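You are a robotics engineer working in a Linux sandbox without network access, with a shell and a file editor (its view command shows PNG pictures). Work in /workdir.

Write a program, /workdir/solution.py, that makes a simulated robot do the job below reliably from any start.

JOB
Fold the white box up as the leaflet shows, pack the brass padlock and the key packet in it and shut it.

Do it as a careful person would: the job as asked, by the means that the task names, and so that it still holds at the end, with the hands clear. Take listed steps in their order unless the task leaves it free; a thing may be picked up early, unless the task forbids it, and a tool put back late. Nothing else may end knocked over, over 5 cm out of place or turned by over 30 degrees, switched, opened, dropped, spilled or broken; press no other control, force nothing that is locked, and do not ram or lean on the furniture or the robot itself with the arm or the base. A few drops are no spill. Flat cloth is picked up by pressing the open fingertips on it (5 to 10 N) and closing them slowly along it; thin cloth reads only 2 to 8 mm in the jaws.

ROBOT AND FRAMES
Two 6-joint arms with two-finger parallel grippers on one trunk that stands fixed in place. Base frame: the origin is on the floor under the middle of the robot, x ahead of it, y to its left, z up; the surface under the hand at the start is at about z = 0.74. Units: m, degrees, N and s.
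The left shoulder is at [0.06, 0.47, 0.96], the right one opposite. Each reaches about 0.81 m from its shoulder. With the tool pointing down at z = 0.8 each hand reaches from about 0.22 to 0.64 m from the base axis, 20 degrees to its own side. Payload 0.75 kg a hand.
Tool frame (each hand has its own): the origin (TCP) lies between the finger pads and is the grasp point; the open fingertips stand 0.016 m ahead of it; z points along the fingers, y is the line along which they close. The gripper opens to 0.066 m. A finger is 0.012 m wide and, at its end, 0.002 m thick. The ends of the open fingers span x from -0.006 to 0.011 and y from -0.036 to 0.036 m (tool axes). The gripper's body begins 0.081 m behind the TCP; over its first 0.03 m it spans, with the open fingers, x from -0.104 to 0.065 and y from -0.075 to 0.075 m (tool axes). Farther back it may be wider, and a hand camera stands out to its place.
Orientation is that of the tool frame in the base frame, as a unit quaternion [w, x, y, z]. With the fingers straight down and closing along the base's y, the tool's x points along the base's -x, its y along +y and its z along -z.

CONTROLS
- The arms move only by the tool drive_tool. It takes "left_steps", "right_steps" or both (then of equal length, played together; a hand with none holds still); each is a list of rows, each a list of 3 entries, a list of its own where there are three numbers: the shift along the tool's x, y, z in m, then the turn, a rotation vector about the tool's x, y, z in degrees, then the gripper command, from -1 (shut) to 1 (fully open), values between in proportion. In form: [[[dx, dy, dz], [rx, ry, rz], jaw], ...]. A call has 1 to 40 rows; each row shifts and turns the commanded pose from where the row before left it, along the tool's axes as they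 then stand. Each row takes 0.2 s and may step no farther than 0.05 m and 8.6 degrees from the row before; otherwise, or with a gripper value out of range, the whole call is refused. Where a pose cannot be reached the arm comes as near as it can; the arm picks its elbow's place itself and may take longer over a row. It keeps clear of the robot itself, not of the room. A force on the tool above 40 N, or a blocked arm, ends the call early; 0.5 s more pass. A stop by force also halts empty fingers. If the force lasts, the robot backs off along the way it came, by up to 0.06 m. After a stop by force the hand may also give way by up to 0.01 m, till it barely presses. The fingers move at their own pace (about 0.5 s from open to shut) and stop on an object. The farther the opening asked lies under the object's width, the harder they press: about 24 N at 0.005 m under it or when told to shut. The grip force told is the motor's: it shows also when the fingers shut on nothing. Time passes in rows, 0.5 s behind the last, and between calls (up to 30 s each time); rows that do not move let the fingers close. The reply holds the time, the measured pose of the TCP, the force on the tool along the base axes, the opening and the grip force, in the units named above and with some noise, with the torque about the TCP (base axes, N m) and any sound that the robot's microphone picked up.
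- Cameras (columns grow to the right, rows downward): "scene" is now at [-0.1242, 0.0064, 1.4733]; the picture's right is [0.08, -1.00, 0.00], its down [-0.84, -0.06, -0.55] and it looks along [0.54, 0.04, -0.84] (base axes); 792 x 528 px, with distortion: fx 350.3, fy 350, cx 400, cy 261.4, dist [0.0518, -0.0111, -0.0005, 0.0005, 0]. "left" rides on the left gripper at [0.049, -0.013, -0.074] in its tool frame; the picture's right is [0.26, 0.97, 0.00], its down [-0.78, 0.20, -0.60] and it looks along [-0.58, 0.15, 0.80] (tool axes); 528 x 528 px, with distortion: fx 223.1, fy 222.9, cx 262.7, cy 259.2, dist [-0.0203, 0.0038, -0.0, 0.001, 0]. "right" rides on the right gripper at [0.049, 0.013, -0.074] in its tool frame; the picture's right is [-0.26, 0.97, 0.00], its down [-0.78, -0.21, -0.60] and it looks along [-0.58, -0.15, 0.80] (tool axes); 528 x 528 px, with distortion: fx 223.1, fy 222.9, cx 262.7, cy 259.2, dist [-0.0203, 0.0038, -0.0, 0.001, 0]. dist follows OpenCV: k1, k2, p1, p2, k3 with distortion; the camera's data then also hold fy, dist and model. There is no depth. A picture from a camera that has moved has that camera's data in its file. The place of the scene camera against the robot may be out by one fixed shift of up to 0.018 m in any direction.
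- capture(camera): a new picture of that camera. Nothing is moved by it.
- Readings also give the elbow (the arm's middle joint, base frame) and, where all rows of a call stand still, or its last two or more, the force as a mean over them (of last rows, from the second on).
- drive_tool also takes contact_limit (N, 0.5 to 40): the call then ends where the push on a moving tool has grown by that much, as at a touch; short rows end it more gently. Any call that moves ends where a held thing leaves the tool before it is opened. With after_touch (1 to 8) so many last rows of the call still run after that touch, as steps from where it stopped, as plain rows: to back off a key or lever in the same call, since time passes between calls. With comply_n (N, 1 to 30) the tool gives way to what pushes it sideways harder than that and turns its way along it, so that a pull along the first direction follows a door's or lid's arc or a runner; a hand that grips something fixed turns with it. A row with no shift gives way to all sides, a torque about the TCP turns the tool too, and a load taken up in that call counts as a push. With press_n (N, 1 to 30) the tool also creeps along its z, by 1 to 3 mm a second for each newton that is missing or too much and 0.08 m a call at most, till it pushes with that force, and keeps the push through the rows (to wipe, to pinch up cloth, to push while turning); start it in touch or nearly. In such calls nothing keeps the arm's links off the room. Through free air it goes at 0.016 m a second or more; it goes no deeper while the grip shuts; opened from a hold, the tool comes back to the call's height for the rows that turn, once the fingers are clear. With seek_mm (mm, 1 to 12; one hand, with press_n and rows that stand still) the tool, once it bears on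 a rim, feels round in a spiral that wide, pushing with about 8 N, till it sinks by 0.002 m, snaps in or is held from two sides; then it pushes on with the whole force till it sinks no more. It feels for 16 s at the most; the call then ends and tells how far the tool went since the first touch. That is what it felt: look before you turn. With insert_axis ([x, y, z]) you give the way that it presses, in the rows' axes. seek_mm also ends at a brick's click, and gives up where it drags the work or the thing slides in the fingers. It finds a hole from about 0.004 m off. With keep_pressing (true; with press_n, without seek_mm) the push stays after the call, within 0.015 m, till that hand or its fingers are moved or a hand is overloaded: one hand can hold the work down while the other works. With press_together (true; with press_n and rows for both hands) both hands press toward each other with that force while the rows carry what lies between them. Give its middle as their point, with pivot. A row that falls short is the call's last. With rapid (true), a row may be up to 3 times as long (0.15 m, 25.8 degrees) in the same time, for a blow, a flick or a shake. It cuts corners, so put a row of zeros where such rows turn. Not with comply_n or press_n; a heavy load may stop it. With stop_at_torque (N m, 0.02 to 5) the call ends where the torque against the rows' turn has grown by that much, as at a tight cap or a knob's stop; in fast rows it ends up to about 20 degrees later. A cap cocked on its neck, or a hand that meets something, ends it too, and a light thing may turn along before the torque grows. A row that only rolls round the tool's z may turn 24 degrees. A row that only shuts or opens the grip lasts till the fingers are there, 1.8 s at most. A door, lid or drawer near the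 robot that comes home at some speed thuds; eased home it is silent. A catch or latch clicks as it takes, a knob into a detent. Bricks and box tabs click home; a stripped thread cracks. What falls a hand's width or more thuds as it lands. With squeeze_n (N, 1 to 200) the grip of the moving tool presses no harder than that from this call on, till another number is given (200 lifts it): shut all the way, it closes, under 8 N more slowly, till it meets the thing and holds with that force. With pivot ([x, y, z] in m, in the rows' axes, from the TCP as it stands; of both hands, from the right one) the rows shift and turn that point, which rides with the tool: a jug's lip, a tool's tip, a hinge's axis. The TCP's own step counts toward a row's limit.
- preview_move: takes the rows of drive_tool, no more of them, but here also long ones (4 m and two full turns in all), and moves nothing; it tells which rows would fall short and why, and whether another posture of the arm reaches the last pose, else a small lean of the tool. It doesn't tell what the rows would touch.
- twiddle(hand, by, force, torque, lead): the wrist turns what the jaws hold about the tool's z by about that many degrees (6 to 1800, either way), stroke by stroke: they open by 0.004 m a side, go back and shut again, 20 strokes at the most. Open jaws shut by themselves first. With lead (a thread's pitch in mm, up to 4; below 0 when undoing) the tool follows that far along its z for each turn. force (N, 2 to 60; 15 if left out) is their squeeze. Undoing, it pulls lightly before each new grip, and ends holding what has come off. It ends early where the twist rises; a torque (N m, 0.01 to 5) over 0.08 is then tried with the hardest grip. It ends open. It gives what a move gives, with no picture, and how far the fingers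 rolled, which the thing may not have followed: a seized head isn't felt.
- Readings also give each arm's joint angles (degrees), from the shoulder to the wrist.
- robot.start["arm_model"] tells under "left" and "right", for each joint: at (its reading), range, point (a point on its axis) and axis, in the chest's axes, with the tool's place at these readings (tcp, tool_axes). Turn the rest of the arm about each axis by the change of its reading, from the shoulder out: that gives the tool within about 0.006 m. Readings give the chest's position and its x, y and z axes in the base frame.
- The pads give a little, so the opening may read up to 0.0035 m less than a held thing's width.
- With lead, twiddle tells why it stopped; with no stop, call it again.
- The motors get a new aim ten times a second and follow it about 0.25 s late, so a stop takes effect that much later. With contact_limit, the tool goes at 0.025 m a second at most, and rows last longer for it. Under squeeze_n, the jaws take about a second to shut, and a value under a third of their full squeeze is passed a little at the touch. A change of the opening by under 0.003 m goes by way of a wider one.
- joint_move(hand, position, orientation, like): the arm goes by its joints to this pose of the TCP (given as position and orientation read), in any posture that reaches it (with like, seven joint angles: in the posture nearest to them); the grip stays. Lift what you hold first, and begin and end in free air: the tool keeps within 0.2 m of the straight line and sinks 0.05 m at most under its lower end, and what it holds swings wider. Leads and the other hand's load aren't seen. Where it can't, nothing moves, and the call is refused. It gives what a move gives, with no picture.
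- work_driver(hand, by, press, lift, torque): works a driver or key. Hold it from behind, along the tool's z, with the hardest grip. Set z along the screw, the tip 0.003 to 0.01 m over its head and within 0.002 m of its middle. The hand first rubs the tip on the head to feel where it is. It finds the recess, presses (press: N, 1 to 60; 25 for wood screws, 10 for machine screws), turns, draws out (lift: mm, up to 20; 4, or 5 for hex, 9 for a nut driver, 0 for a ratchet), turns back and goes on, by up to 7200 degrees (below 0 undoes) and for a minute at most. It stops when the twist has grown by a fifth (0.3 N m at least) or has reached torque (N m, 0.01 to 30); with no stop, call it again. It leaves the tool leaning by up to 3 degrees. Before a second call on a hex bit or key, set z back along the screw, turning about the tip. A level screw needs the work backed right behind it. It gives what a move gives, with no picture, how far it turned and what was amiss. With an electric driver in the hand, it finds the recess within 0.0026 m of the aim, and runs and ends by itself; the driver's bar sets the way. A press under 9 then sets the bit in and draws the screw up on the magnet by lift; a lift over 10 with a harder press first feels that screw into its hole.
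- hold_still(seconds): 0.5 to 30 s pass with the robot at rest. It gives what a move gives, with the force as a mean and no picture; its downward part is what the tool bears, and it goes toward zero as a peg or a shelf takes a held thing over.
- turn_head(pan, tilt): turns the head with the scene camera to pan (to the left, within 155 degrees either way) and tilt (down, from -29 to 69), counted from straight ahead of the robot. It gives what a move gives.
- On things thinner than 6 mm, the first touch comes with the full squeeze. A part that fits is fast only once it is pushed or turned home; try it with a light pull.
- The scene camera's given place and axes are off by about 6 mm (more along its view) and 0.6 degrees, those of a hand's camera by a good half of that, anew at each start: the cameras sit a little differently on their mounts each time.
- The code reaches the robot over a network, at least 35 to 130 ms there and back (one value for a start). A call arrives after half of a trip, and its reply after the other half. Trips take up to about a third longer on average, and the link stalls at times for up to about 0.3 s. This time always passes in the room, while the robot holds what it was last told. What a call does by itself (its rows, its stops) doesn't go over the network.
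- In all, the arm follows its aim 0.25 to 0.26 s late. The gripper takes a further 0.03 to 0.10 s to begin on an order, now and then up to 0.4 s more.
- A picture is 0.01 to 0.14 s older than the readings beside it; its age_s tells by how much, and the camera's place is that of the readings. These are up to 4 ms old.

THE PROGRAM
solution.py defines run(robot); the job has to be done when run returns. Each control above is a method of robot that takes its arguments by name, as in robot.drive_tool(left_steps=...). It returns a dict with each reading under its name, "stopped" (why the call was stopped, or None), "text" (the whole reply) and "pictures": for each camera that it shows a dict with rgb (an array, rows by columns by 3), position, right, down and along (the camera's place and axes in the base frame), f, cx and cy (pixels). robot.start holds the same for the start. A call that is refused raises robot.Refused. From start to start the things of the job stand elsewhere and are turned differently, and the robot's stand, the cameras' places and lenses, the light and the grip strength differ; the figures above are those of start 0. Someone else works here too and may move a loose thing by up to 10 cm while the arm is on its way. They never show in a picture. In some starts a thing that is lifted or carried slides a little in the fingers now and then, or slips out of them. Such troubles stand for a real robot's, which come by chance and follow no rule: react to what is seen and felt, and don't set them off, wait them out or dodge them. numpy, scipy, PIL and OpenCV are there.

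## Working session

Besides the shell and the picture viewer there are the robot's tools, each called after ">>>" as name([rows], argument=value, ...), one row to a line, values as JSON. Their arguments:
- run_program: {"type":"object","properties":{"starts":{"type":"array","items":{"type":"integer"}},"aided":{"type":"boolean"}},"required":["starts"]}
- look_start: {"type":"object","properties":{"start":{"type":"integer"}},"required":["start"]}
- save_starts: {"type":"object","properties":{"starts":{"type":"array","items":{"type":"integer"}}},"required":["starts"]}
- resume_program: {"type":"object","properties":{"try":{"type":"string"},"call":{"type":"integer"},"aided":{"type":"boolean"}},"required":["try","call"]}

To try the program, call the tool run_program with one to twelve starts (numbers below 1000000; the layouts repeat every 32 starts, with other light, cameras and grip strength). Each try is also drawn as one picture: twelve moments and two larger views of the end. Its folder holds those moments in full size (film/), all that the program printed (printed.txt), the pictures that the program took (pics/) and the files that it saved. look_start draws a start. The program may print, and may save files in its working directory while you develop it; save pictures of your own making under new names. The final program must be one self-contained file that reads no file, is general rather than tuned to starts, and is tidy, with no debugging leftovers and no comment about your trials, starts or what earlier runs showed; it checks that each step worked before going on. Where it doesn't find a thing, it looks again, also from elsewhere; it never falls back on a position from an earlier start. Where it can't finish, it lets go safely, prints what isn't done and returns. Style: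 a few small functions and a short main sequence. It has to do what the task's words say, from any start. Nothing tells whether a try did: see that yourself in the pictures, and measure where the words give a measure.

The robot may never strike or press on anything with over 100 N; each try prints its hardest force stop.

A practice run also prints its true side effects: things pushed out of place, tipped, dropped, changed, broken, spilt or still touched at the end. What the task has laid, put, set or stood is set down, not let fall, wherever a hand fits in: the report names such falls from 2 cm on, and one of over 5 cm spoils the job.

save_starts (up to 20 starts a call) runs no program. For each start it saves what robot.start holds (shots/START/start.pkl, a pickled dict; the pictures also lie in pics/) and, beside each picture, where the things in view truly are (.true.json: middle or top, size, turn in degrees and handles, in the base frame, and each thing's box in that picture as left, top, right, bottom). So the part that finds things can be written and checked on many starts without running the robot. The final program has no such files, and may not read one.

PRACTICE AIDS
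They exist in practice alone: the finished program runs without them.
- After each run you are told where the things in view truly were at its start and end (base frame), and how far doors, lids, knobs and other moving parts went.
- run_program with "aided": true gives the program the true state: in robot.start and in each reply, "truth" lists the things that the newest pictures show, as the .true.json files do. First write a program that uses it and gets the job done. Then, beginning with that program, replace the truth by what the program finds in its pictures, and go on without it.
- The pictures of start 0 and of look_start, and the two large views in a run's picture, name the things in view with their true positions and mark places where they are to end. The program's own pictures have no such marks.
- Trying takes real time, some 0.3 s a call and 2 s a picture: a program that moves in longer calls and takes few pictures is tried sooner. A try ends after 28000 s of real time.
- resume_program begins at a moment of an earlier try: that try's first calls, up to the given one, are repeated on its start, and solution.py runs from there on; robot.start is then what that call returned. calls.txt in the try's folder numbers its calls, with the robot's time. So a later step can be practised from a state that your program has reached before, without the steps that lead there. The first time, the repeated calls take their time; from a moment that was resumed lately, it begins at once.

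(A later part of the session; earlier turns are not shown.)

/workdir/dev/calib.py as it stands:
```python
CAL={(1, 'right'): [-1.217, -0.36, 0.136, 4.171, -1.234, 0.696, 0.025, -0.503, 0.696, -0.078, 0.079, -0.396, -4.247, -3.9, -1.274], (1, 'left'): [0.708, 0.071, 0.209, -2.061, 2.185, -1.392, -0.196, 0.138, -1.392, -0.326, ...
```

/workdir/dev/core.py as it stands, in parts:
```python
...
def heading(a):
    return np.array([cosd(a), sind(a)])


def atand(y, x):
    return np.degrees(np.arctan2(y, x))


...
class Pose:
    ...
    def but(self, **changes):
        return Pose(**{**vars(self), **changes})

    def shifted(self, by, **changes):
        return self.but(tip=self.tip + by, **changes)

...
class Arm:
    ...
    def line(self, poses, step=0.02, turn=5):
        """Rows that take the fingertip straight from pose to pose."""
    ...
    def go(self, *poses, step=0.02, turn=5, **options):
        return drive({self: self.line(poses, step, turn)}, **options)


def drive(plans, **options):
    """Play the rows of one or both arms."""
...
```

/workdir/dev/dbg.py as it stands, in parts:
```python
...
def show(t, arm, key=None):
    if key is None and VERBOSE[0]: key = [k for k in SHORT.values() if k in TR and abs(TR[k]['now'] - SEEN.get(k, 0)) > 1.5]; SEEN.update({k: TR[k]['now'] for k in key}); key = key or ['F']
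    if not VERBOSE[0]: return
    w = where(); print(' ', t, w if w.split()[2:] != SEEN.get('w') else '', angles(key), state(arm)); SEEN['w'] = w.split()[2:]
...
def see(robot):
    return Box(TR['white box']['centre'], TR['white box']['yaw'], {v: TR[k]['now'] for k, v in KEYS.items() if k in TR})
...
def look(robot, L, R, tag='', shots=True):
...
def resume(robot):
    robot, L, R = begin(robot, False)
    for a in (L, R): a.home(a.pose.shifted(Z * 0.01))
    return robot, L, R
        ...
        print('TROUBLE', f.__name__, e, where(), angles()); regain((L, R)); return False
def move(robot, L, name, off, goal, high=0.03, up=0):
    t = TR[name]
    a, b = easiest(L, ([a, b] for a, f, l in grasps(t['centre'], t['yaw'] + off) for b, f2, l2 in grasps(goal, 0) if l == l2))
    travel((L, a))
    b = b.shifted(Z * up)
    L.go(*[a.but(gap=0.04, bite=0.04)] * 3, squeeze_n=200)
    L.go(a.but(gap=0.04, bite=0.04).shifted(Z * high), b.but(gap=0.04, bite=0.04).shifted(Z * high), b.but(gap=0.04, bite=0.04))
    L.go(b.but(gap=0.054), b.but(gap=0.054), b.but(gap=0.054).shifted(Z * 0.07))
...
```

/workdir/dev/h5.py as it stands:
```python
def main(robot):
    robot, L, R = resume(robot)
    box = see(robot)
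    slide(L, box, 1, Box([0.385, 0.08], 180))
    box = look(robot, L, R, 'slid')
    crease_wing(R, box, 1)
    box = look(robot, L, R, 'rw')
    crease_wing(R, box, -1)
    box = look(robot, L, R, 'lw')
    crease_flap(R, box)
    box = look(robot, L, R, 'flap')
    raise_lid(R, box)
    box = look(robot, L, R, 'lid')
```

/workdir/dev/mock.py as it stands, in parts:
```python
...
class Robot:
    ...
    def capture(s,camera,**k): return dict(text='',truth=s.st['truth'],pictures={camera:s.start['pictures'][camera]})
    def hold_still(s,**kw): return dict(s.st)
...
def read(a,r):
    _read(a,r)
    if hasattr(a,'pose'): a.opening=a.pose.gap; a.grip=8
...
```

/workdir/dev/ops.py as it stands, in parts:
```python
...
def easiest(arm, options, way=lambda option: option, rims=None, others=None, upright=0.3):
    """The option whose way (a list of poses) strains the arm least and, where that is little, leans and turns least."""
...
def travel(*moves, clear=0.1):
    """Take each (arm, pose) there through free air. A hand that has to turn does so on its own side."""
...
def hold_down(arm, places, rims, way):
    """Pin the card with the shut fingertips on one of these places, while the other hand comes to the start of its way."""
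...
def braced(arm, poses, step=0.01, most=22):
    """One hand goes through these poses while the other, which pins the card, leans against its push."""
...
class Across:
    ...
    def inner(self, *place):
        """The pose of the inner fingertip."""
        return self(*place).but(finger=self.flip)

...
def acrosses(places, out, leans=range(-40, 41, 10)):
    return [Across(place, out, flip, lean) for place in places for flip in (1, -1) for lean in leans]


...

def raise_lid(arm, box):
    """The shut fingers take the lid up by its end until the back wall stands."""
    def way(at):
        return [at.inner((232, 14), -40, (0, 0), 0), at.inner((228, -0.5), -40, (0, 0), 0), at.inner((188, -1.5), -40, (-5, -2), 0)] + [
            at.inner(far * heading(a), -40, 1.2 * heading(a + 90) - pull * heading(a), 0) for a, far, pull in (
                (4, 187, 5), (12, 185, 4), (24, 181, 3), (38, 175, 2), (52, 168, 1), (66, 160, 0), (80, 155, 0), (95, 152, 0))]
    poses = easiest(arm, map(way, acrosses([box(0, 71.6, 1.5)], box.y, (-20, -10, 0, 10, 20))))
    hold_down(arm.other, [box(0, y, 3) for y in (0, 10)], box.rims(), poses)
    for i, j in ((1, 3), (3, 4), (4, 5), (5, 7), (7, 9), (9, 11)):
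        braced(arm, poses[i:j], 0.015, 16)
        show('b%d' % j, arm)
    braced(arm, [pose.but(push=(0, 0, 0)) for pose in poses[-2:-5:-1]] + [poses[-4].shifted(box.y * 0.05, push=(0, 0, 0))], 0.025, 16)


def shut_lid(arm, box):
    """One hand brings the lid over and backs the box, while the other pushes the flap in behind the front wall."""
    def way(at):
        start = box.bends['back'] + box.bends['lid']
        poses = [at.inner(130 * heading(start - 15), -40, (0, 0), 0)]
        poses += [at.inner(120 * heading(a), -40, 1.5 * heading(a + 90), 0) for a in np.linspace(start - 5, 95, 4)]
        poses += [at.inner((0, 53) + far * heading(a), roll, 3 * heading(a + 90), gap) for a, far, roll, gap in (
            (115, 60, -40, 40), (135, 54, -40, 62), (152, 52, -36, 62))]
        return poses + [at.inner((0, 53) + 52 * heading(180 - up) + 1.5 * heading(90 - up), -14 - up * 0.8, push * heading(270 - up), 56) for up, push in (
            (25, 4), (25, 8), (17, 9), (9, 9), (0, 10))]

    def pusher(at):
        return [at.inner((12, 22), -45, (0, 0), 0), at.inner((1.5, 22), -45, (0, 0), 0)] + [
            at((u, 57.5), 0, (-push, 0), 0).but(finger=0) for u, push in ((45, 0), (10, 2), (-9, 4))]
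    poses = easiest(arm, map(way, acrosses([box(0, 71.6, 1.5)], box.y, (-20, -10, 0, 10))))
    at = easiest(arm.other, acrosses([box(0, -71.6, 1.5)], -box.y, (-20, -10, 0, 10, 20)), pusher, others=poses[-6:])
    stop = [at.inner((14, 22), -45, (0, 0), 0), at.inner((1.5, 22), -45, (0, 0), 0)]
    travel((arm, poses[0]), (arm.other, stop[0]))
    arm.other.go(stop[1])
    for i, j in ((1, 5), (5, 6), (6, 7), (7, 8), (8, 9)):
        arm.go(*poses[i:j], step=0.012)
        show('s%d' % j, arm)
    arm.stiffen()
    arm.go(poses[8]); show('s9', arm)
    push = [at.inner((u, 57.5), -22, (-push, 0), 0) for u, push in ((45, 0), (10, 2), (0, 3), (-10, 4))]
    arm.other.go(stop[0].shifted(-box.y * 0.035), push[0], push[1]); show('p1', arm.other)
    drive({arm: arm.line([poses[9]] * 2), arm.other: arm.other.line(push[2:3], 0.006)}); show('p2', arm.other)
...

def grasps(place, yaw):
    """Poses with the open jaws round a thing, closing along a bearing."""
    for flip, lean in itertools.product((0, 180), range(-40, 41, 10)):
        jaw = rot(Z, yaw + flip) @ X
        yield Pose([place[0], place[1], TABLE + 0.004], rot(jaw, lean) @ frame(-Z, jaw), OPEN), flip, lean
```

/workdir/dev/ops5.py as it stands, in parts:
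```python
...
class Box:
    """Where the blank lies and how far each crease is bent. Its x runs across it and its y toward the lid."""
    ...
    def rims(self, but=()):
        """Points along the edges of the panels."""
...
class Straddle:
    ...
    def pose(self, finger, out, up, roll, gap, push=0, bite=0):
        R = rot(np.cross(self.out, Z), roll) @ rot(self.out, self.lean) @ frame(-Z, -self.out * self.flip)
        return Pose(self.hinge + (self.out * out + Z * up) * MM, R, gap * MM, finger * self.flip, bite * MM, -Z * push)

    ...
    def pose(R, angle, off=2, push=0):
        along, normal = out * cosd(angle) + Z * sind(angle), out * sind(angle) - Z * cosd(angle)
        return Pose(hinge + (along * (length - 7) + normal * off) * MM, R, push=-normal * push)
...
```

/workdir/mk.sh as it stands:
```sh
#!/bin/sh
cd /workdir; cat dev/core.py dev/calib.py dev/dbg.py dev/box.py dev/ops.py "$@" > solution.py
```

View /workdir/runs/065_start23/film.png

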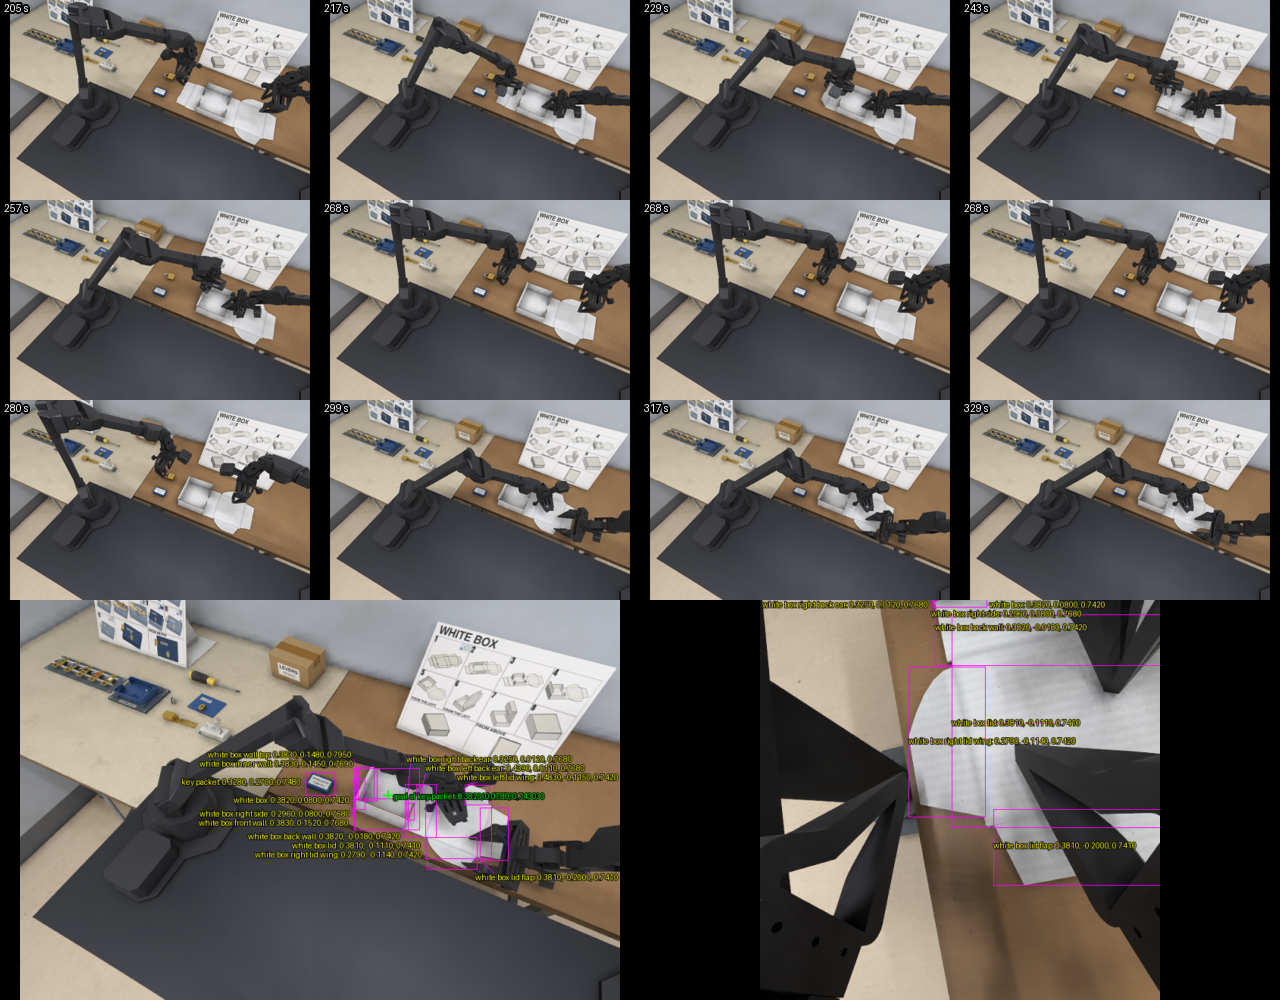

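```bash
cd /workdir; cat dev/mock.py; sed -i 's/Box(\[0.385, 0.08\], 180)/Box([0.415, 0.08], 180)/' dev/h5.py; ./mk.sh dev/h5.py; STATE=064_start23 python3 dev/mock.py 23 | tail -20; cat tmp/lay.py | head -30
```

```text
import sys, pickle, json, os, copy
import numpy as np
S=int(sys.argv[1]); G={}
exec(open('/workdir/solution.py').read(),G)
from scipy.spatial.transform import Rotation as Rot
q2R=lambda q:Rot.from_quat(np.roll(q,-1)).as_matrix()
class Robot:
    class Refused(Exception): pass
    def __init__(s):
        s.t0=0; s.start=pickle.load(open(f'/workdir/shots/{S}/start.pkl','rb')); s.start['truth']=json.load(open(f'/workdir/shots/{S}/pics/000_scene.true.json'))['things']
        s.st={k:v for k,v in s.start.items() if k!='pictures'}; s.st['text']=''; s.st['stopped']=None; s.q={}; s.n=0; s.lo={}; s.hi={}
        s.P={n:(np.array(s.st[n+'_position']),q2R(s.st[n+'_orientation'])) for n in('left','right')}
    def drive_tool(s,**kw):
        for n in('left','right'):
            p,R=s.P[n]
            for d,w,j in kw.get(n+'_steps',[]):
                assert np.linalg.norm(d)<=0.05*(3 if kw.get('rapid') else 1) and np.linalg.norm(w)<=8.6*(3 if kw.get('rapid') else 1) and abs(j)<=1,(d,w,j)
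                p=p+R@d; R=R@Rot.from_rotvec(w,degrees=True).as_matrix(); s.n+=1
                q=s.q[n]=G['ik'](n,p,R); s.st[n+'_opening']=(j+1)*0.033
                s.lo[n]=np.minimum(s.lo.get(n,q),q); s.hi[n]=np.maximum(s.hi.get(n,q),q)
                s.st[n+'_joint angles']=np.insert(q*(np.array([-1,1,1,-1,1,-1]) if n=='left' else 1),2,0).tolist()
            s.P[n]=p,R; s.st[n+'_position']=p.tolist(); s.st[n+'_orientation']=np.roll(Rot.from_matrix(R).as_quat(),1).tolist()
        return dict(s.st)
    def joint_move(s,hand,position,orientation,like=None):
        s.P[hand]=np.array(position),q2R(orientation); s.q[hand]=G['ik'](hand,*s.P[hand])
        return s.drive_tool(**{hand+'_steps':[[[0,0,0],[0,0,0],s.st[hand+'_opening']/0.0331-1]]})
    def capture(s,camera,**k): return dict(text='',truth=s.st['truth'],pictures={camera:s.start['pictures'][camera]})
    def hold_still(s,**kw): return dict(s.st)
    def turn_head(s,**kw): return dict(s.st)
_read=G['Arm'].read
def read(a,r):
    _read(a,r)
    if hasattr(a,'pose'): a.opening=a.pose.gap; a.grip=8
G['Arm'].read=read
def setnow(**k):
    for t in r.st['truth']:
        if G['SHORT'].get(t['name']) in k: t['now']=k[G['SHORT'][t['name']]]
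def wrap(name,after):
    f=G.get(name)
    def g(*a,**k):
        o=f(*a,**k); after(*a); return o
    if f: G[name]=g
def slid(arms,box,side,goal):
    for t in r.st['truth']:
        if t['name']=='white box': t['centre']=list(goal.centre); t['yaw']=goal.yaw
wrap("slide",slid); wrap("raise_side",lambda a,b,s:setnow(**{"R" if s>0 else "L":88})); wrap("fold_ear",lambda a,b,s,e,*k:setnow(**{("r" if s>0 else "l")+("b" if e>0 else "f"):88}))
G['Across'].tip=lambda s,a:(a.pose.tip-s.place)@s.plane*1000
os.chdir('/workdir/tmp'); r=Robot()
if os.environ.get('STATE'):
    tr=pickle.load(open('/workdir/runs/'+os.environ['STATE']+'/data.pkl','rb'))[-1]['truth']; r.st['truth'][:]=[v for v in tr.values() if isinstance(v,dict)]
wrap('crease_wing',lambda a,b,s,*k:setnow(**{'rw' if s>0 else 'lw':93})); wrap('crease_flap',lambda *k:setnow(flap=60)); wrap('raise_lid',lambda *k:setnow(B=48,lid=8))
import io,contextlib
with contextlib.redirect_stdout(io.StringIO()) if len(sys.argv)<3 else contextlib.nullcontext(): G['run'](r)
print('ok rows',r.n); [print(n,r.lo[n].round(),r.hi[n].round()) for n in r.lo]
ok rows 831
left [ -65.    4.   54.  -42.   18. -155.] [-32.  63. 103.  63.  96. 174.]
right [  18.   11.   51. -107.   26. -159.] [ 57.  57. 129. 105.  98.  55.]
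import json,pickle,numpy as np
exec(open('solution.py').read())
class O: pass
L,R=O(),O(); L.name,R.name='left','right'; L.other,R.other=R,L
L.pose=Pose([.3,.5,1.1],np.eye(3)); R.pose=Pose([.3,-.5,1.1],np.eye(3))
for s in range(32):
    T={}
    for c in ('scene','left','right'):
        for t in json.load(open(f'shots/{s}/pics/000_{c}.true.json'))['things']: T[t['name']]=t
    b=T['white box']; out='%2d box %4.0f %4.0f %4.0f'%(s,b['centre'][0]*1e3,b['centre'][1]*1e3,b['yaw']%360)
    for n,off in (('brass padlock',0),('key packet',90)):
        t=T[n]; p=np.array(t['centre']); p[2]=TABLE+.003; jaw=rot(Z,t['yaw']+off)@X
        best=min((round(strain(L,[Pose(p,rot(jaw,lean)@frame(-Z,jaw*f),.06)]),2),lean) for lean in range(-40,41,10) for f in (1,-1))
        out+=' | %s %4.0f %4.0f %4.0f d%.2f s%.2f'%(n[:1],p[0]*1e3,p[1]*1e3,t['yaw'],np.linalg.norm((p-SHOULDER['left'])[:2]),best[0])
    print(out,[k for k in T if not k.startswith('white') and k not in('brass padlock','key packet')])
```

```bash
cd /workdir; STATE=064_start23 python3 dev/mock.py 23 v | cut -c1-200 | grep -E '^(slid|rw|lw|flap|lid|TROUBLE)'
```

```text
slid t0 box 415 80 740 180 t0 R=90 L=90 rf=90 lf=90 rb=91 lb=89 F=90 T=88 I=92 l0.41
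rw t0 box 415 80 740 180 t0 R=90 L=90 rf=90 lf=90 rb=91 lb=89 F=90 T=88 I=92 rw=93 r0.63 l0.78
lw t0 box 415 80 740 180 t0 R=90 L=90 rf=90 lf=90 rb=91 lb=89 F=90 T=88 I=92 rw=93 lw=93 r0.63 l0.62
flap t0 box 415 80 740 180 t0 R=90 L=90 rf=90 lf=90 rb=91 lb=89 F=90 T=88 I=92 rw=93 lw=93 flap=60 r0.72 l0.78
lid t0 box 415 80 740 180 t0 R=90 L=90 rf=90 lf=90 rb=91 lb=89 F=90 T=88 I=92 B=48 lid=8 rw=93 lw=93 flap=60 r0.47 l0.49
```

>>> resume_program(try="064_start23", call=128, aided=true)

```text
start 23: the program ran to its end; ended at 404 s after 63 calls; force stops 0; side effects: none; picture: runs/066_start23/film.png
truly, at the start (base frame, m): white box middle [0.424, -0.049, 0.741], turned -173.0 degrees; brass padlock middle [0.382, 0.335, 0.748], turned -17.0 degrees; white box inside top [0.424, -0.051, 0.743], turned -173.0 degrees; key packet middle [0.422, 0.204, 0.748], turned -35.0 degrees; white box right side middle [0.312, -0.062, 0.741], turned to -0.0 degrees (shut 90.0, open 0.0); white box right front ear middle [0.3, 0.034, 0.741], turned to -0.0 degrees (shut 90.0, open 0.0); white box right back ear middle [0.323, -0.159, 0.741], turned to 0.0 degrees (shut 90.0, open 0.0); white box front wall middle [0.413, 0.048, 0.741], turned to -0.0 degrees (shut 90.0, open 0.0); white box back wall middle [0.436, -0.147, 0.741], turned to -0.0 degrees (shut 90.0, open 0.0); white box wall top middle [0.409, 0.078, 0.741], turned to -0.0 degrees (shut 90.0, open 0.0); white box inner wall middle [0.406, 0.107, 0.741], turned to -0.0 degrees (shut 90.0, open 0.0); white box left side middle [0.536, -0.036, 0.741], turned to -0.0 degrees (shut 90.0, open 0.0); white box right lid wing middle [0.345, -0.254, 0.741], turned to 0.0 degrees (shut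 90.0, open 0.0); white box left front ear middle [0.525, 0.061, 0.741], turned to -0.0 degrees (shut 90.0, open 0.0); white box lid middle [0.446, -0.239, 0.741], turned to -0.0 degrees (shut 90.0, open 0.0); white box left back ear middle [0.548, -0.133, 0.741], turned to 0.0 degrees (shut 90.0, open 0.0)
truly, at the end (base frame, m): white box middle [0.4, 0.105, 0.741], turned 178.0 degrees; brass padlock middle [0.457, 0.272, 0.748], turned 0.0 degrees; white box inside top [0.4, 0.103, 0.743], turned 178.0 degrees; key packet middle [0.328, 0.27, 0.748], turned -90.0 degrees; white box lid flap middle [0.393, -0.127, 0.838], turned to 61.8 degrees (shut 90.0, open 0.0); white box right lid wing middle [0.313, -0.064, 0.797], turned to 89.4 degrees (shut 90.0, open 0.0); white box lid middle [0.394, -0.075, 0.779], turned to 34.1 degrees (shut 90.0, open 0.0); white box wall top middle [0.402, 0.174, 0.795], turned to 87.3 degrees (shut 90.0, open 0.0); white box left lid wing middle [0.475, -0.068, 0.797], turned to 95.2 degrees (shut 90.0, open 0.0); white box front wall middle [0.402, 0.177, 0.768], turned to 89.5 degrees (shut 90.0, open 0.0); white box right front ear middle [0.345, 0.175, 0.768], turned to 89.6 degrees (shut 90.0, open 0.0); white box inner wall middle [0.402, 0.17, 0.769], turned to 91.9 degrees (shut 90.0, open 0.0); white box right back ear middle [0.341, 0.039, 0.768], turned to 90.4 degrees (shut 90.0, open 0.0); white box back wall middle [0.397, 0.007, 0.741], turned to 0.0 degrees (shut 90.0, open 0.0); white box left back ear middle [0.455, 0.034, 0.768], turned to 88.3 degrees (shut 90.0, open 0.0); white box right side middle [0.313, 0.108, 0.768], turned to 90.1 degrees (shut 90.0, open 0.0)
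truly, parts that move: white box right side turns from 90 (shut) to 0 (open) degrees: -0 at the start, -0 to 90.3 on the way, 90.1 at the end; white box right front ear turns from 90 (shut) to 0 (open) degrees: -0 at the start, -0 to 89.6 on the way, 89.6 at the end; white box right back ear turns from 90 (shut) to 0 (open) degrees: 0 at the start, 0 to 90.6 on the way, 90.4 at the end; white box front wall turns from 90 (shut) to 0 (open) degrees: -0 at the start, -0 to 89.5 on the way, 89.5 at the end; white box back wall turns from 90 (shut) to 0 (open) degrees: -0 at the start, -0.9 to 12 on the way, 0 at the end; white box wall top turns from 90 (shut) to 0 (open) degrees: -0 at the start, -0 to 87.3 on the way, 87.3 at the end; white box inner wall turns from 90 (shut) to 0 (open) degrees: -0 at the start, -0 to 91.9 on the way, 91.9 at the end; white box left side turns from 90 (shut) to 0 (open) degrees: -0 at the start, -0 to 90.2 on the way, 90.2 at the end
slid t280 box 413 80 742 179.0 t0 R=90 L=90 rf=90 rb=91 lb=88 F=90 T=87 I=92 l0.47
(-1 R=90 L=90 rf=90 rb=91 lb=88 F=90 T=87 I=92 rw=18) off -2 2nd(-3 rw=32) t299 box 412 81 742 -180.0 t0 rw=156 [-28.  13.] rw=158 [-29.  12.] - [-29.  12.] held - tip [-29.  12.] F[-9. -3.  6.] [ 1. -0. -4.]
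rw t316 box 409 89 742 179.0 t0 R=90 L=90 rf=90 rb=91 lb=88 F=90 T=87 I=92 rw=93 r0.63 l0.79
(-2 rw=89 lw=28) off 2 2nd(-5 lw=36) t336 box 409 87 742 179.0 t0 lw=160 [-30.  13.] - [-31.  12.] - [-30.  12.] held lw=162 tip [-30.  12.] F[ 2. -0.  6.] [-1.  0. -4.]
lw t352 box 406 95 742 178.0 t0 R=90 L=90 rf=90 rb=90 lb=88 F=90 T=87 I=92 rw=89 lw=95 r0.62 l0.57
(-1 lw=95 flap=21) off 3 2nd(-3 flap=38) t370 box 406 95 742 178.0 t0 flap=114 [-15.  33.] held - tip [-15.  33.] F[ -3. -11.   6.] [ 0.  5. -3.]
flap t380 box 402 102 742 178.0 t0 R=90 L=90 rf=90 rb=90 lb=88 F=90 T=87 I=92 rw=89 lw=95 flap=61 r0.72 l0.65
  b3 t389 box 402 102 741 178.0 t0 flap=74 r e[-1  0  1] r[0 0 0] F[-12 -11   8] g0.0/17
  b4 t390 box 403 102 741 178.0 t0 B=2 lid=3 flap=69 r e[-1  0 -1] r[0 0 0] F[ 6 -1 -9] g0.0/17
  b5  B=7 lid=8 flap=65 r e[ 0 -1  0] r[0 0 0] F[-3 -5 -7] g0.0/17
  b7 t393 box 403 103 741 178.0 t0 B=10 lid=41 flap=62 r e[0 0 2] r[0 0 0] F[ 0 -2 -6] g0.0/17
  b9  B=12 lid=69 r e[ 1 -1  2] r[0 0 0] F[-10  -9   1] g0.0/18
  b11  B=0 lid=35 r e[-2  0  2] r[0 1 0] F[-8 -8  1] g0.0/17
lid t403 box 400 105 741 178.0 t0 R=90 L=90 rf=90 rb=90 lb=88 F=90 T=87 I=92 lid=34 rw=89 lw=95 flap=62 r0.47 l0.45
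```

```bash
cd /workdir; tail -22 runs/066_start23/calls.txt | tr '\n' ';'
python3 - <<'E'
s=open('dev/ops.py').read()
i=s.index('def raise_lid'); j=s.index('def grasps')
new='''def raise_lid(arm, box):
    """The shut fingers wedge the lid up, and take the back wall up by the crease between them."""
    def way(at):
        poses = [at.inner(tip, -44, (-push, 0), 0) for tip, push in (((232, 14), 0), ((228, 1), 0), ((188, 1), 4), ((150, 12), 3), ((110, 20), 2), ((68, 24), 2))]
        return poses + [at.inner(far * heading(a), -44, 3 * heading(a + 90) - pull * heading(a), 0) for a, far, pull in (
            (28, 69, 2), (42, 68, 1), (56, 64, 0), (68, 57, 0), (76, 50, 0))]
    poses = easiest(arm, map(way, acrosses([box(0, 71.6, 1.5)], box.y, (-20, -10, 0, 10, 20))))
    raised = Box(box.centre, box.yaw, {**box.bends, 'back': 78, 'lid': 35})
    hold_down(arm.other, [box(0, y, 3) for y in (0, 10)], np.vstack([box.rims(), raised.rims()]), poses)
    for i, j in ((1, 3), (3, 4), (4, 5), (5, 6), (6, 7), (7, 8), (8, 9), (9, 11)):
        braced(arm, poses[i:j], 0.015, 16)
        show('b%d' % j, arm)
    arm.robot.hold_still(seconds=2)
    back = [pose.but(push=(0, 0, 0)) for pose in poses[-2:-5:-1]]
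    braced(arm, back + [back[-1].shifted(box.y * 0.1)], 0.025, 16)


def shut_lid(arm, box):
    """One hand brings the lid over and backs the box, while the other pushes the flap in behind the front wall."""
    def way(at):
        back, lid = box.bends['back'], box.bends['lid']
        touch = 53 * heading(back) + 50 * heading(back + lid)
        poses = [at.inner(touch + (20, 0), -60, (0, 0), 60)]
        poses += [at.inner(98 * heading(a), -60, 2 * heading(a + 90), 60) for a in np.linspace(atand(*touch[::-1]), 104, 4)]
        return poses + [at((1.5, 42), roll, push, 60) for roll, push in (
            (-60, (-4, 0)), (-52, (-4, -2)), (-44, (-3, -3)), (-36, (-2, -4)), (-28, (-4, -6)), (-21, (-4, -7)), (-13, (-2, -8)))]

    def pusher(at):
        return [at.inner((14, 22), -45, (0, 0), 0), at.inner((3.5, 22), -45, (0, 0), 0)] + [
            at.inner((u, 57.5), -22, (-push, 0), 0) for u, push in ((45, 0), (12, 3), (2, 4), (-9, 4))]
    poses = easiest(arm, map(way, acrosses([box(0, 71.6, 1.5)], box.y, (-20, -10, 0, 10))))
    at = easiest(arm.other, acrosses([box(0, -71.6, 1.5)], -box.y, (-20, -10, 0, 10, 20)), pusher, others=poses[-4:])
    stop, push = pusher(at)[:2], pusher(at)[2:]
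    travel((arm, poses[0]), (arm.other, stop[0]))
    arm.other.go(stop[1])
    for i, j in ((1, 3), (3, 5), (5, 6), (6, 7), (7, 8), (8, 9)):
        arm.go(*poses[i:j], step=0.012, turn=3)
        show('s%d' % j, arm)
    arm.other.go(stop[0].shifted(-box.y * 0.035), push[0]); show('p0', arm.other)
    arm.other.go(push[1], step=0.008); show('p1', arm.other)
    drive({arm: arm.line([poses[8].but(push=poses[9].push)] * 2), arm.other: arm.other.line(push[2:3], 0.006)}); show('p2', arm.other)
    arm.other.go(push[3], step=0.006); show('p3', arm.other)
    arm.robot.capture(camera='left')
    arm.go(poses[9], turn=2); show('d1', arm)
    arm.go(poses[10], turn=2); show('d2', arm)
    arm.other.go(push[1].shifted(Z * 0.005, push=(0, 0, 0)), push[0].shifted(Z * 0.02)); show('away', arm.other)
    arm.robot.capture(camera='left')
    arm.go(poses[11], turn=2); show('d3', arm)
    top = at.inner((-22, 56), -22, (0, -10), 0)
    arm.other.go(top.shifted(Z * 0.03, push=(0, 0, 0)), top, top); show('press', arm.other)
    arm.robot.hold_still(seconds=5)
    arm.load = np.zeros(3)
    arm.go(arm.pose.shifted(Z * 0.01 + box.y * 0.008, push=(0, 0, 0)), arm.pose.shifted(Z * 0.07 + box.y * 0.02, push=(0, 0, 0))); show('off', arm)
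    arm.other.go(top.shifted(Z * 0.005, push=(0, 0, 0)), top.shifted(Z * 0.06, push=(0, 0, 0)), step=0.008); show('off', arm.other)


'''
open('dev/ops.py','w').write(s[:i]+new+s[j:])
s=open('dev/dbg.py').read()
s=s.replace("def move(robot, L, name, off, goal, high=0.03, up=0):","def move(robot, L, name, off, goal, high=0.03, up=0, rims=None, yaw=0):")
s=s.replace("for b, f2, l2 in grasps(goal, 0) if l == l2))","for b, f2, l2 in grasps(goal, yaw) if l == l2), rims=rims)")
open('dev/dbg.py','w').write(s)
E
cat > dev/h6.py <<'E'
def main(robot):
    robot, L, R = resume(robot)
    box = see(robot)
    raise_lid(R, box)
    box = look(robot, L, R, 'lid')
    for n, off, x in (('brass padlock', 0, -32), ('key packet', 90, 32)):
        move(robot, L, n, off, box(x, 0), 0.075, 0.003, box.rims(), box.yaw)
    box = look(robot, L, R, 'packed')
    shut_lid(R, box)
    box = look(robot, L, R, 'shut')
    robot.hold_still(seconds=10)
    box = look(robot, L, R, 'later')
E
./mk.sh dev/h6.py; sed -i "s/setnow(B=48,lid=8)/setnow(B=36,lid=28)/" dev/mock.py; STATE=066_start23 python3 dev/mock.py 23 v | cut -c1-250 | grep -E '^(slid|rw|lw|flap|lid|TROUBLE|packed|shut|ok|left|right)'
```

```text
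170 366.3 s drive_tool;171 370.2 s drive_tool;172 373.1 s drive_tool;173 374.7 s hold_still;174 376.6 s drive_tool;175 380.3 s drive_tool;176 380.4 s capture;177 380.6 s capture;178 380.7 s capture;179 385.8 s drive_tool;180 387.4 s drive_tool;181 388.9 s drive_tool;182 389.7 s drive_tool;183 390.8 s drive_tool;184 392.7 s drive_tool;185 394.5 s drive_tool;186 396.5 s drive_tool;187 398.8 s drive_tool;188 403.3 s drive_tool;189 403.4 s capture;190 403.6 s capture;191 403.7 s capture;lid t0 box 400 105 741 178.0 t0 R=90 L=90 rf=90 rb=90 lb=88 F=90 T=87 I=92 B=36 lid=28 rw=89 lw=95 flap=62 r0.48 l0.46
packed t0 box 400 105 741 178.0 t0 R=90 L=90 rf=90 rb=90 lb=88 F=90 T=87 I=92 B=36 lid=28 rw=89 lw=95 flap=62 l0.50 l0.32
shut t0 box 400 105 741 178.0 t0 R=90 L=90 rf=90 rb=90 lb=88 F=90 T=87 I=92 B=36 lid=28 rw=89 lw=95 flap=62 r0.95[ 0.95  0.74  0.65 -0.09 -2.46] l0.40
ok rows 357
left [ -50.    4.   65.  -55.   33. -111.] [-13.  50. 122.   0.  96.  66.]
right [ 21.  14.  42.  -5.  22. -71.] [ 58.  60. 123. 118.  98.  58.]
```

```bash
cd /workdir; sed -i 's/^    raise_lid(R, box)/    slide(L, box, 1, Box([0.39, 0.03], 180))\n    box = look(robot, L, R, "slid", False)\n    raise_lid(R, box)/' dev/h6.py; ./mk.sh dev/h6.py; STATE=066_start23 python3 dev/mock.py 23 v | cut -c1-250 | grep -E '^(slid|rw|lw|flap|lid|TROUBLE|packed|shut|ok|left|right)'
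```

```text
slid t0 box 390 30 740 180 t0 R=90 L=90 rf=90 rb=90 lb=88 F=90 T=87 I=92 lid=34 rw=89 lw=95 flap=62 l0.16
lid t0 box 390 30 740 180 t0 R=90 L=90 rf=90 rb=90 lb=88 F=90 T=87 I=92 B=36 lid=28 rw=89 lw=95 flap=62 r0.48 l0.45
packed t0 box 390 30 740 180 t0 R=90 L=90 rf=90 rb=90 lb=88 F=90 T=87 I=92 B=36 lid=28 rw=89 lw=95 flap=62 l0.42 l0.53
shut t0 box 390 30 740 180 t0 R=90 L=90 rf=90 rb=90 lb=88 F=90 T=87 I=92 B=36 lid=28 rw=89 lw=95 flap=62 r0.53 l0.55
ok rows 471
left [ -58.    4.   64.  -61.   35. -146.] [-17.  50. 123.   0.  96.  55.]
right [  9.  14.  51.  -0.  37. -60.] [ 55.  48. 121.  95.  98.  55.]
```

>>> resume_program(try="066_start23", call=178, aided=true)

```text
start 23: the program ran to its end; ended at 404 s after 12 calls; force stops 1, the hardest at 40 N; side effects: none; picture: runs/067_start23/film.png
truly, at the start (base frame, m): white box middle [0.424, -0.049, 0.741], turned -173.0 degrees; brass padlock middle [0.382, 0.335, 0.748], turned -17.0 degrees; white box inside top [0.424, -0.051, 0.743], turned -173.0 degrees; key packet middle [0.422, 0.204, 0.748], turned -35.0 degrees; white box right side middle [0.312, -0.062, 0.741], turned to -0.0 degrees (shut 90.0, open 0.0); white box right front ear middle [0.3, 0.034, 0.741], turned to -0.0 degrees (shut 90.0, open 0.0); white box right back ear middle [0.323, -0.159, 0.741], turned to 0.0 degrees (shut 90.0, open 0.0); white box front wall middle [0.413, 0.048, 0.741], turned to -0.0 degrees (shut 90.0, open 0.0); white box back wall middle [0.436, -0.147, 0.741], turned to -0.0 degrees (shut 90.0, open 0.0); white box wall top middle [0.409, 0.078, 0.741], turned to -0.0 degrees (shut 90.0, open 0.0); white box inner wall middle [0.406, 0.107, 0.741], turned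 to -0.0 degrees (shut 90.0, open 0.0); white box left side middle [0.536, -0.036, 0.741], turned to -0.0 degrees (shut 90.0, open 0.0); white box right lid wing middle [0.345, -0.254, 0.741], turned to 0.0 degrees (shut 90.0, open 0.0); white box left front ear middle [0.525, 0.061, 0.741], turned to -0.0 degrees (shut 90.0, open 0.0); white box lid middle [0.446, -0.239, 0.741], turned to -0.0 degrees (shut 90.0, open 0.0); white box left back ear middle [0.548, -0.133, 0.741], turned to 0.0 degrees (shut 90.0, open 0.0)
truly, at the end (base frame, m): white box middle [0.398, 0.062, 0.742], turned -175.0 degrees; brass padlock middle [0.457, 0.272, 0.748], turned 0.0 degrees; white box inside top [0.398, 0.061, 0.743], turned -175.0 degrees; key packet middle [0.328, 0.27, 0.748], turned -90.0 degrees; white box lid flap middle [0.422, -0.205, 0.761], turned to 61.2 degrees (shut 90.0, open 0.0); white box inner wall middle [0.392, 0.127, 0.769], turned to 91.9 degrees (shut 90.0, open 0.0); white box right back ear middle [0.347, -0.011, 0.768], turned to 89.9 degrees (shut 90.0, open 0.0); white box right side middle [0.311, 0.055, 0.768], turned to 90.1 degrees (shut 90.0, open 0.0); white box front wall middle [0.391, 0.134, 0.768], turned to 89.5 degrees (shut 90.0, open 0.0); white box left back ear middle [0.461, -0.002, 0.768], turned to 87.8 degrees (shut 90.0, open 0.0); white box wall top middle [0.391, 0.131, 0.795], turned to 87.3 degrees (shut 90.0, open 0.0); white box back wall middle [0.406, -0.036, 0.742], turned to -0.0 degrees (shut 90.0, open 0.0); white box left side middle [0.484, 0.07, 0.768], turned to 90.2 degrees (shut 90.0, open 0.0); white box lid middle [0.415, -0.128, 0.741], turned to 0.0 degrees (shut 90.0, open 0.0); white box left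 front ear middle [0.448, 0.136, 0.768], turned to 89.6 degrees (shut 90.0, open 0.0); white box left lid wing middle [0.495, -0.124, 0.761], turned to 95.5 degrees (shut 90.0, open 0.0)
truly, parts that move: white box right side turns from 90 (shut) to 0 (open) degrees: -0 at the start, -0 to 90.3 on the way, 90.1 at the end; white box right front ear turns from 90 (shut) to 0 (open) degrees: -0 at the start, -0 to 89.6 on the way, 89.6 at the end; white box right back ear turns from 90 (shut) to 0 (open) degrees: 0 at the start, 0 to 90.6 on the way, 89.9 at the end; white box front wall turns from 90 (shut) to 0 (open) degrees: -0 at the start, -0 to 89.5 on the way, 89.5 at the end; white box back wall turns from 90 (shut) to 0 (open) degrees: -0 at the start, -0.1 to 0.5 on the way, -0 at the end; white box wall top turns from 90 (shut) to 0 (open) degrees: -0 at the start, -0 to 87.3 on the way, 87.3 at the end; white box inner wall turns from 90 (shut) to 0 (open) degrees: -0 at the start, -0 to 91.9 on the way, 91.9 at the end; white box left side turns from 90 (shut) to 0 (open) degrees: -0 at the start, -0 to 90.2 on the way, 90.2 at the end
slid t393 box 387 34 742 -180.0 t0 R=90 L=90 rf=90 rb=90 lb=88 F=90 T=87 I=92 rw=88 lw=96 flap=60 l0.10
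  b3 t401 box 387 34 741 -180.0 t0 R=90 L=90 rf=90 rb=90 lb=88 F=90 T=87 I=92 rw=88 lw=96 flap=69 r e[-1 -2 -1] r[0 0 0] F[-8 -8  6] g0.1/16
  b4 t402 box 392 39 741 -177.0 t0 lid=3 r e[ 20 -34  -6] r[-1  0 -4] F[ -2 -20  -2] g0.1/17
  ! 403.6 stopped in row 3 (left hand): the force on the tool passed its limit at 40 N (the readings are from after the stop); the commanded pose is now the measured one
TROUBLE the arms were stopped: stopped in row 3 (left hand): the force on the tool passed its limit at 40 N (the readings are from after the stop); the commanded pose is now the measured one t404 box 398 62 742 -175.0 t0 R=90 L=90 rf=90 rb=90 lb=88 F=90 T=87 I=92 rw=88 lw=96 flap=62 r0.48 l0.44
```

```bash
cd /workdir; python3 - <<'E'
s=open('dev/ops.py').read()
old=s[s.index("        poses = [at.inner(tip, -44, (-push, 0), 0) for tip, push in (((232"):s.index("    poses = easiest(arm, map(way, acrosses([box(0, 71.6, 1.5)], box.y, (-20, -10, 0, 10, 20))))")]
new='''        poses = [at.inner((232, 14), -42, (0, 0), 0), at.inner((228, -0.5), -42, (0, 0), 0), at.inner((188, -1.5), -42, (-5, -2), 0)]
        return poses + [at.inner(far * heading(a), -42, push * heading(a + 90) - pull * heading(a), 0) for a, far, push, pull in (
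            (4, 187, 1, 5), (12, 185, 1, 4), (24, 181, 1, 3), (38, 174, 1, 2), (46, 160, 1, 1), (40, 110, 1, 1),
            (26, 70, 2, 2), (42, 68, 3, 1), (56, 64, 3, 0), (68, 57, 3, 0), (76, 50, 3, 0))]
'''
s=s.replace(old,new).replace("for i, j in ((1, 3), (3, 4), (4, 5), (5, 6), (6, 7), (7, 8), (8, 9), (9, 11)):","for i, j in ((1, 3), (3, 7), (7, 8), (8, 9), (9, 10), (10, 11), (11, 12), (12, 14)):")
open('dev/ops.py','w').write(s)
E
./mk.sh dev/h6.py;  STATE=066_start23 python3 dev/mock.py 23 v | cut -c1-250 | grep -E '^(slid|rw|lw|flap|lid|TROUBLE|packed|shut|ok|left|right)'
```

```text
slid t0 box 390 30 740 180 t0 R=90 L=90 rf=90 rb=90 lb=88 F=90 T=87 I=92 lid=34 rw=89 lw=95 flap=62 l0.16
lid t0 box 390 30 740 180 t0 R=90 L=90 rf=90 rb=90 lb=88 F=90 T=87 I=92 B=36 lid=28 rw=89 lw=95 flap=62 r0.51 l0.45
packed t0 box 390 30 740 180 t0 R=90 L=90 rf=90 rb=90 lb=88 F=90 T=87 I=92 B=36 lid=28 rw=89 lw=95 flap=62 l0.42 l0.53
shut t0 box 390 30 740 180 t0 R=90 L=90 rf=90 rb=90 lb=88 F=90 T=87 I=92 B=36 lid=28 rw=89 lw=95 flap=62 r0.53 l0.55
ok rows 489
left [ -58.    4.   64.  -61.   35. -146.] [-17.  50. 123.   0.  96.  55.]
right [ 10.  14.  51.  -0.  37. -60.] [ 55.  48. 121.  95.  98.  55.]
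```

>>> resume_program(try="066_start23", call=178, aided=true)

```text
start 23: the program ran to its end; ended at 401 s after 10 calls; force stops 1, the hardest at 40 N; side effects: pk box is still touched; picture: runs/068_start23/film.png
truly, at the start (base frame, m): white box middle [0.424, -0.049, 0.741], turned -173.0 degrees; brass padlock middle [0.382, 0.335, 0.748], turned -17.0 degrees; white box inside top [0.424, -0.051, 0.743], turned -173.0 degrees; key packet middle [0.422, 0.204, 0.748], turned -35.0 degrees; white box right side middle [0.312, -0.062, 0.741], turned to -0.0 degrees (shut 90.0, open 0.0); white box right front ear middle [0.3, 0.034, 0.741], turned to -0.0 degrees (shut 90.0, open 0.0); white box right back ear middle [0.323, -0.159, 0.741], turned to 0.0 degrees (shut 90.0, open 0.0); white box front wall middle [0.413, 0.048, 0.741], turned to -0.0 degrees (shut 90.0, open 0.0); white box back wall middle [0.436, -0.147, 0.741], turned to -0.0 degrees (shut 90.0, open 0.0); white box wall top middle [0.409, 0.078, 0.741], turned to -0.0 degrees (shut 90.0, open 0.0); white box inner wall middle [0.406, 0.107, 0.741], turned to -0.0 degrees (shut 90.0, open 0.0); white box left side middle [0.536, -0.036, 0.741], turned to -0.0 degrees (shut 90.0, open 0.0); white box right lid wing middle [0.345, -0.254, 0.741], turned to 0.0 degrees (shut 90.0, open 0.0); white box left front ear middle [0.525, 0.061, 0.741], turned to -0.0 degrees (shut 90.0, open 0.0); white box lid middle [0.446, -0.239, 0.741], turned to -0.0 degrees (shut 90.0, open 0.0); white box left back ear middle [0.548, -0.133, 0.741], turned to 0.0 degrees (shut 90.0, open 0.0)
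truly, at the end (base frame, m): white box middle [0.389, 0.034, 0.741], turned -180.0 degrees; brass padlock middle [0.457, 0.272, 0.748], turned 0.0 degrees; white box inside top [0.389, 0.033, 0.743], turned -180.0 degrees; key packet middle [0.328, 0.27, 0.748], turned -90.0 degrees; white box lid flap middle [0.39, -0.234, 0.761], turned to 60.4 degrees (shut 90.0, open 0.0); white box inner wall middle [0.389, 0.099, 0.769], turned to 91.9 degrees (shut 90.0, open 0.0); white box front wall middle [0.389, 0.106, 0.768], turned to 89.5 degrees (shut 90.0, open 0.0); white box wall top middle [0.389, 0.103, 0.795], turned to 87.3 degrees (shut 90.0, open 0.0); white box right side middle [0.303, 0.034, 0.768], turned to 90.1 degrees (shut 90.0, open 0.0); white box left side middle [0.476, 0.035, 0.768], turned to 90.2 degrees (shut 90.0, open 0.0); white box right back ear middle [0.332, -0.034, 0.768], turned to 90.5 degrees (shut 90.0, open 0.0); white box left back ear middle [0.447, -0.035, 0.768], turned to 88.3 degrees (shut 90.0, open 0.0); white box back wall middle [0.39, -0.064, 0.741], turned to 0.0 degrees (shut 90.0, open 0.0); white box lid middle [0.39, -0.157, 0.742], turned to -0.0 degrees (shut 90.0, open 0.0); white box left lid wing middle [0.47, -0.16, 0.761], turned to 95.5 degrees (shut 90.0, open 0.0); white box right lid wing middle [0.307, -0.16, 0.761], turned to 88.2 degrees (shut 90.0, open 0.0)
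truly, parts that move: white box right side turns from 90 (shut) to 0 (open) degrees: -0 at the start, -0 to 90.2 on the way, 90.1 at the end; white box right front ear turns from 90 (shut) to 0 (open) degrees: -0 at the start, -0 to 89.6 on the way, 89.6 at the end; white box right back ear turns from 90 (shut) to 0 (open) degrees: 0 at the start, 0 to 90.5 on the way, 90.5 at the end; white box front wall turns from 90 (shut) to 0 (open) degrees: -0 at the start, -0 to 89.5 on the way, 89.5 at the end; white box back wall turns from 90 (shut) to 0 (open) degrees: -0 at the start, -0 to 0.1 on the way, 0 at the end; white box wall top turns from 90 (shut) to 0 (open) degrees: -0 at the start, -0 to 87.3 on the way, 87.3 at the end; white box inner wall turns from 90 (shut) to 0 (open) degrees: -0 at the start, -0 to 91.9 on the way, 91.9 at the end; white box left side turns from 90 (shut) to 0 (open) degrees: -0 at the start, -0 to 90.2 on the way, 90.2 at the end
slid t392 box 389 35 742 -180.0 t0 R=90 L=90 rf=90 rb=90 lb=88 F=90 T=87 I=92 rw=88 lw=96 flap=60 l0.10
  ! 400.7 stopped in row 4 (right hand): the force on the tool passed its limit at 40 N (the readings are from after the stop); the commanded pose is now the measured one
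TROUBLE the arms were stopped: stopped in row 4 (right hand): the force on the tool passed its limit at 40 N (the readings are from after the stop); the commanded pose is now the measured one t401 box 389 34 741 -180.0 t0 R=90 L=90 rf=90 rb=90 lb=88 F=90 T=87 I=92 rw=88 lw=96 flap=60 r0.51 l0.43
```

```bash
cd /workdir; tail -5 runs/068_start23/calls.txt; python3 -c "
import cv2
im=cv2.imread('runs/068_start23/film.png'); cv2.imwrite('tmp/a.png',im[600:])"
```

```text
184 390.7 s drive_tool
185 392.5 s drive_tool
186 397.7 s drive_tool
187 399.4 s drive_tool
188 400.7 s drive_tool
```

View /workdir/tmp/a.png

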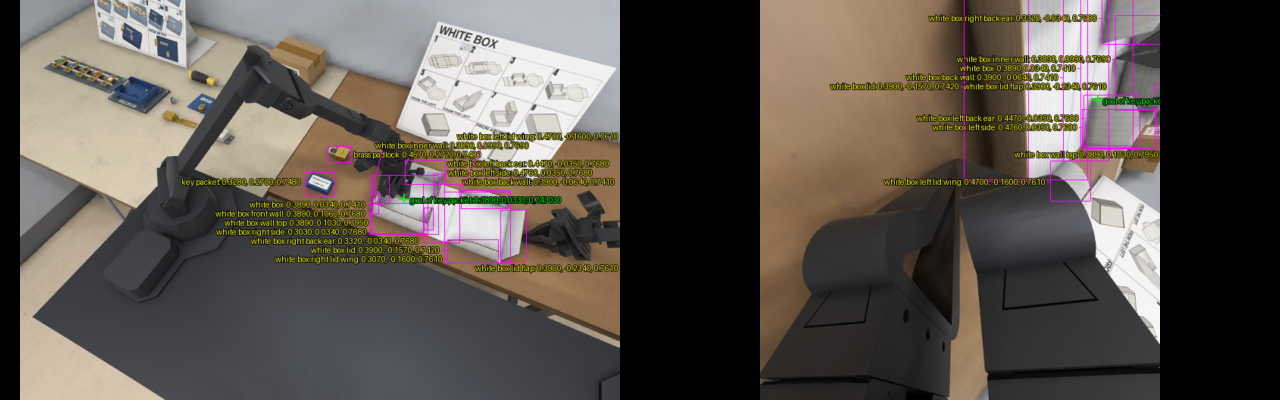

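```bash
cd /workdir; python3 - <<'E'
s=open('dev/ops.py').read()
s=s.replace("at.inner((228, -0.5), -42, (0, 0), 0), at.inner((188, -1.5), -42, (-5, -2), 0)]","at.inner((222, 4), -42, (0, 0), 0), at.inner((191, 4), -42, (-5, 0), 0)]")
s=s.replace("(4, 187, 1, 5), (12, 185, 1, 4), (24, 181, 1, 3)","(5, 190, 1, 5), (12, 187, 1, 4), (24, 182, 1, 3)")
open('dev/ops.py','w').write(s)
E
./mk.sh dev/h6.py
```

```text
(no output)
```

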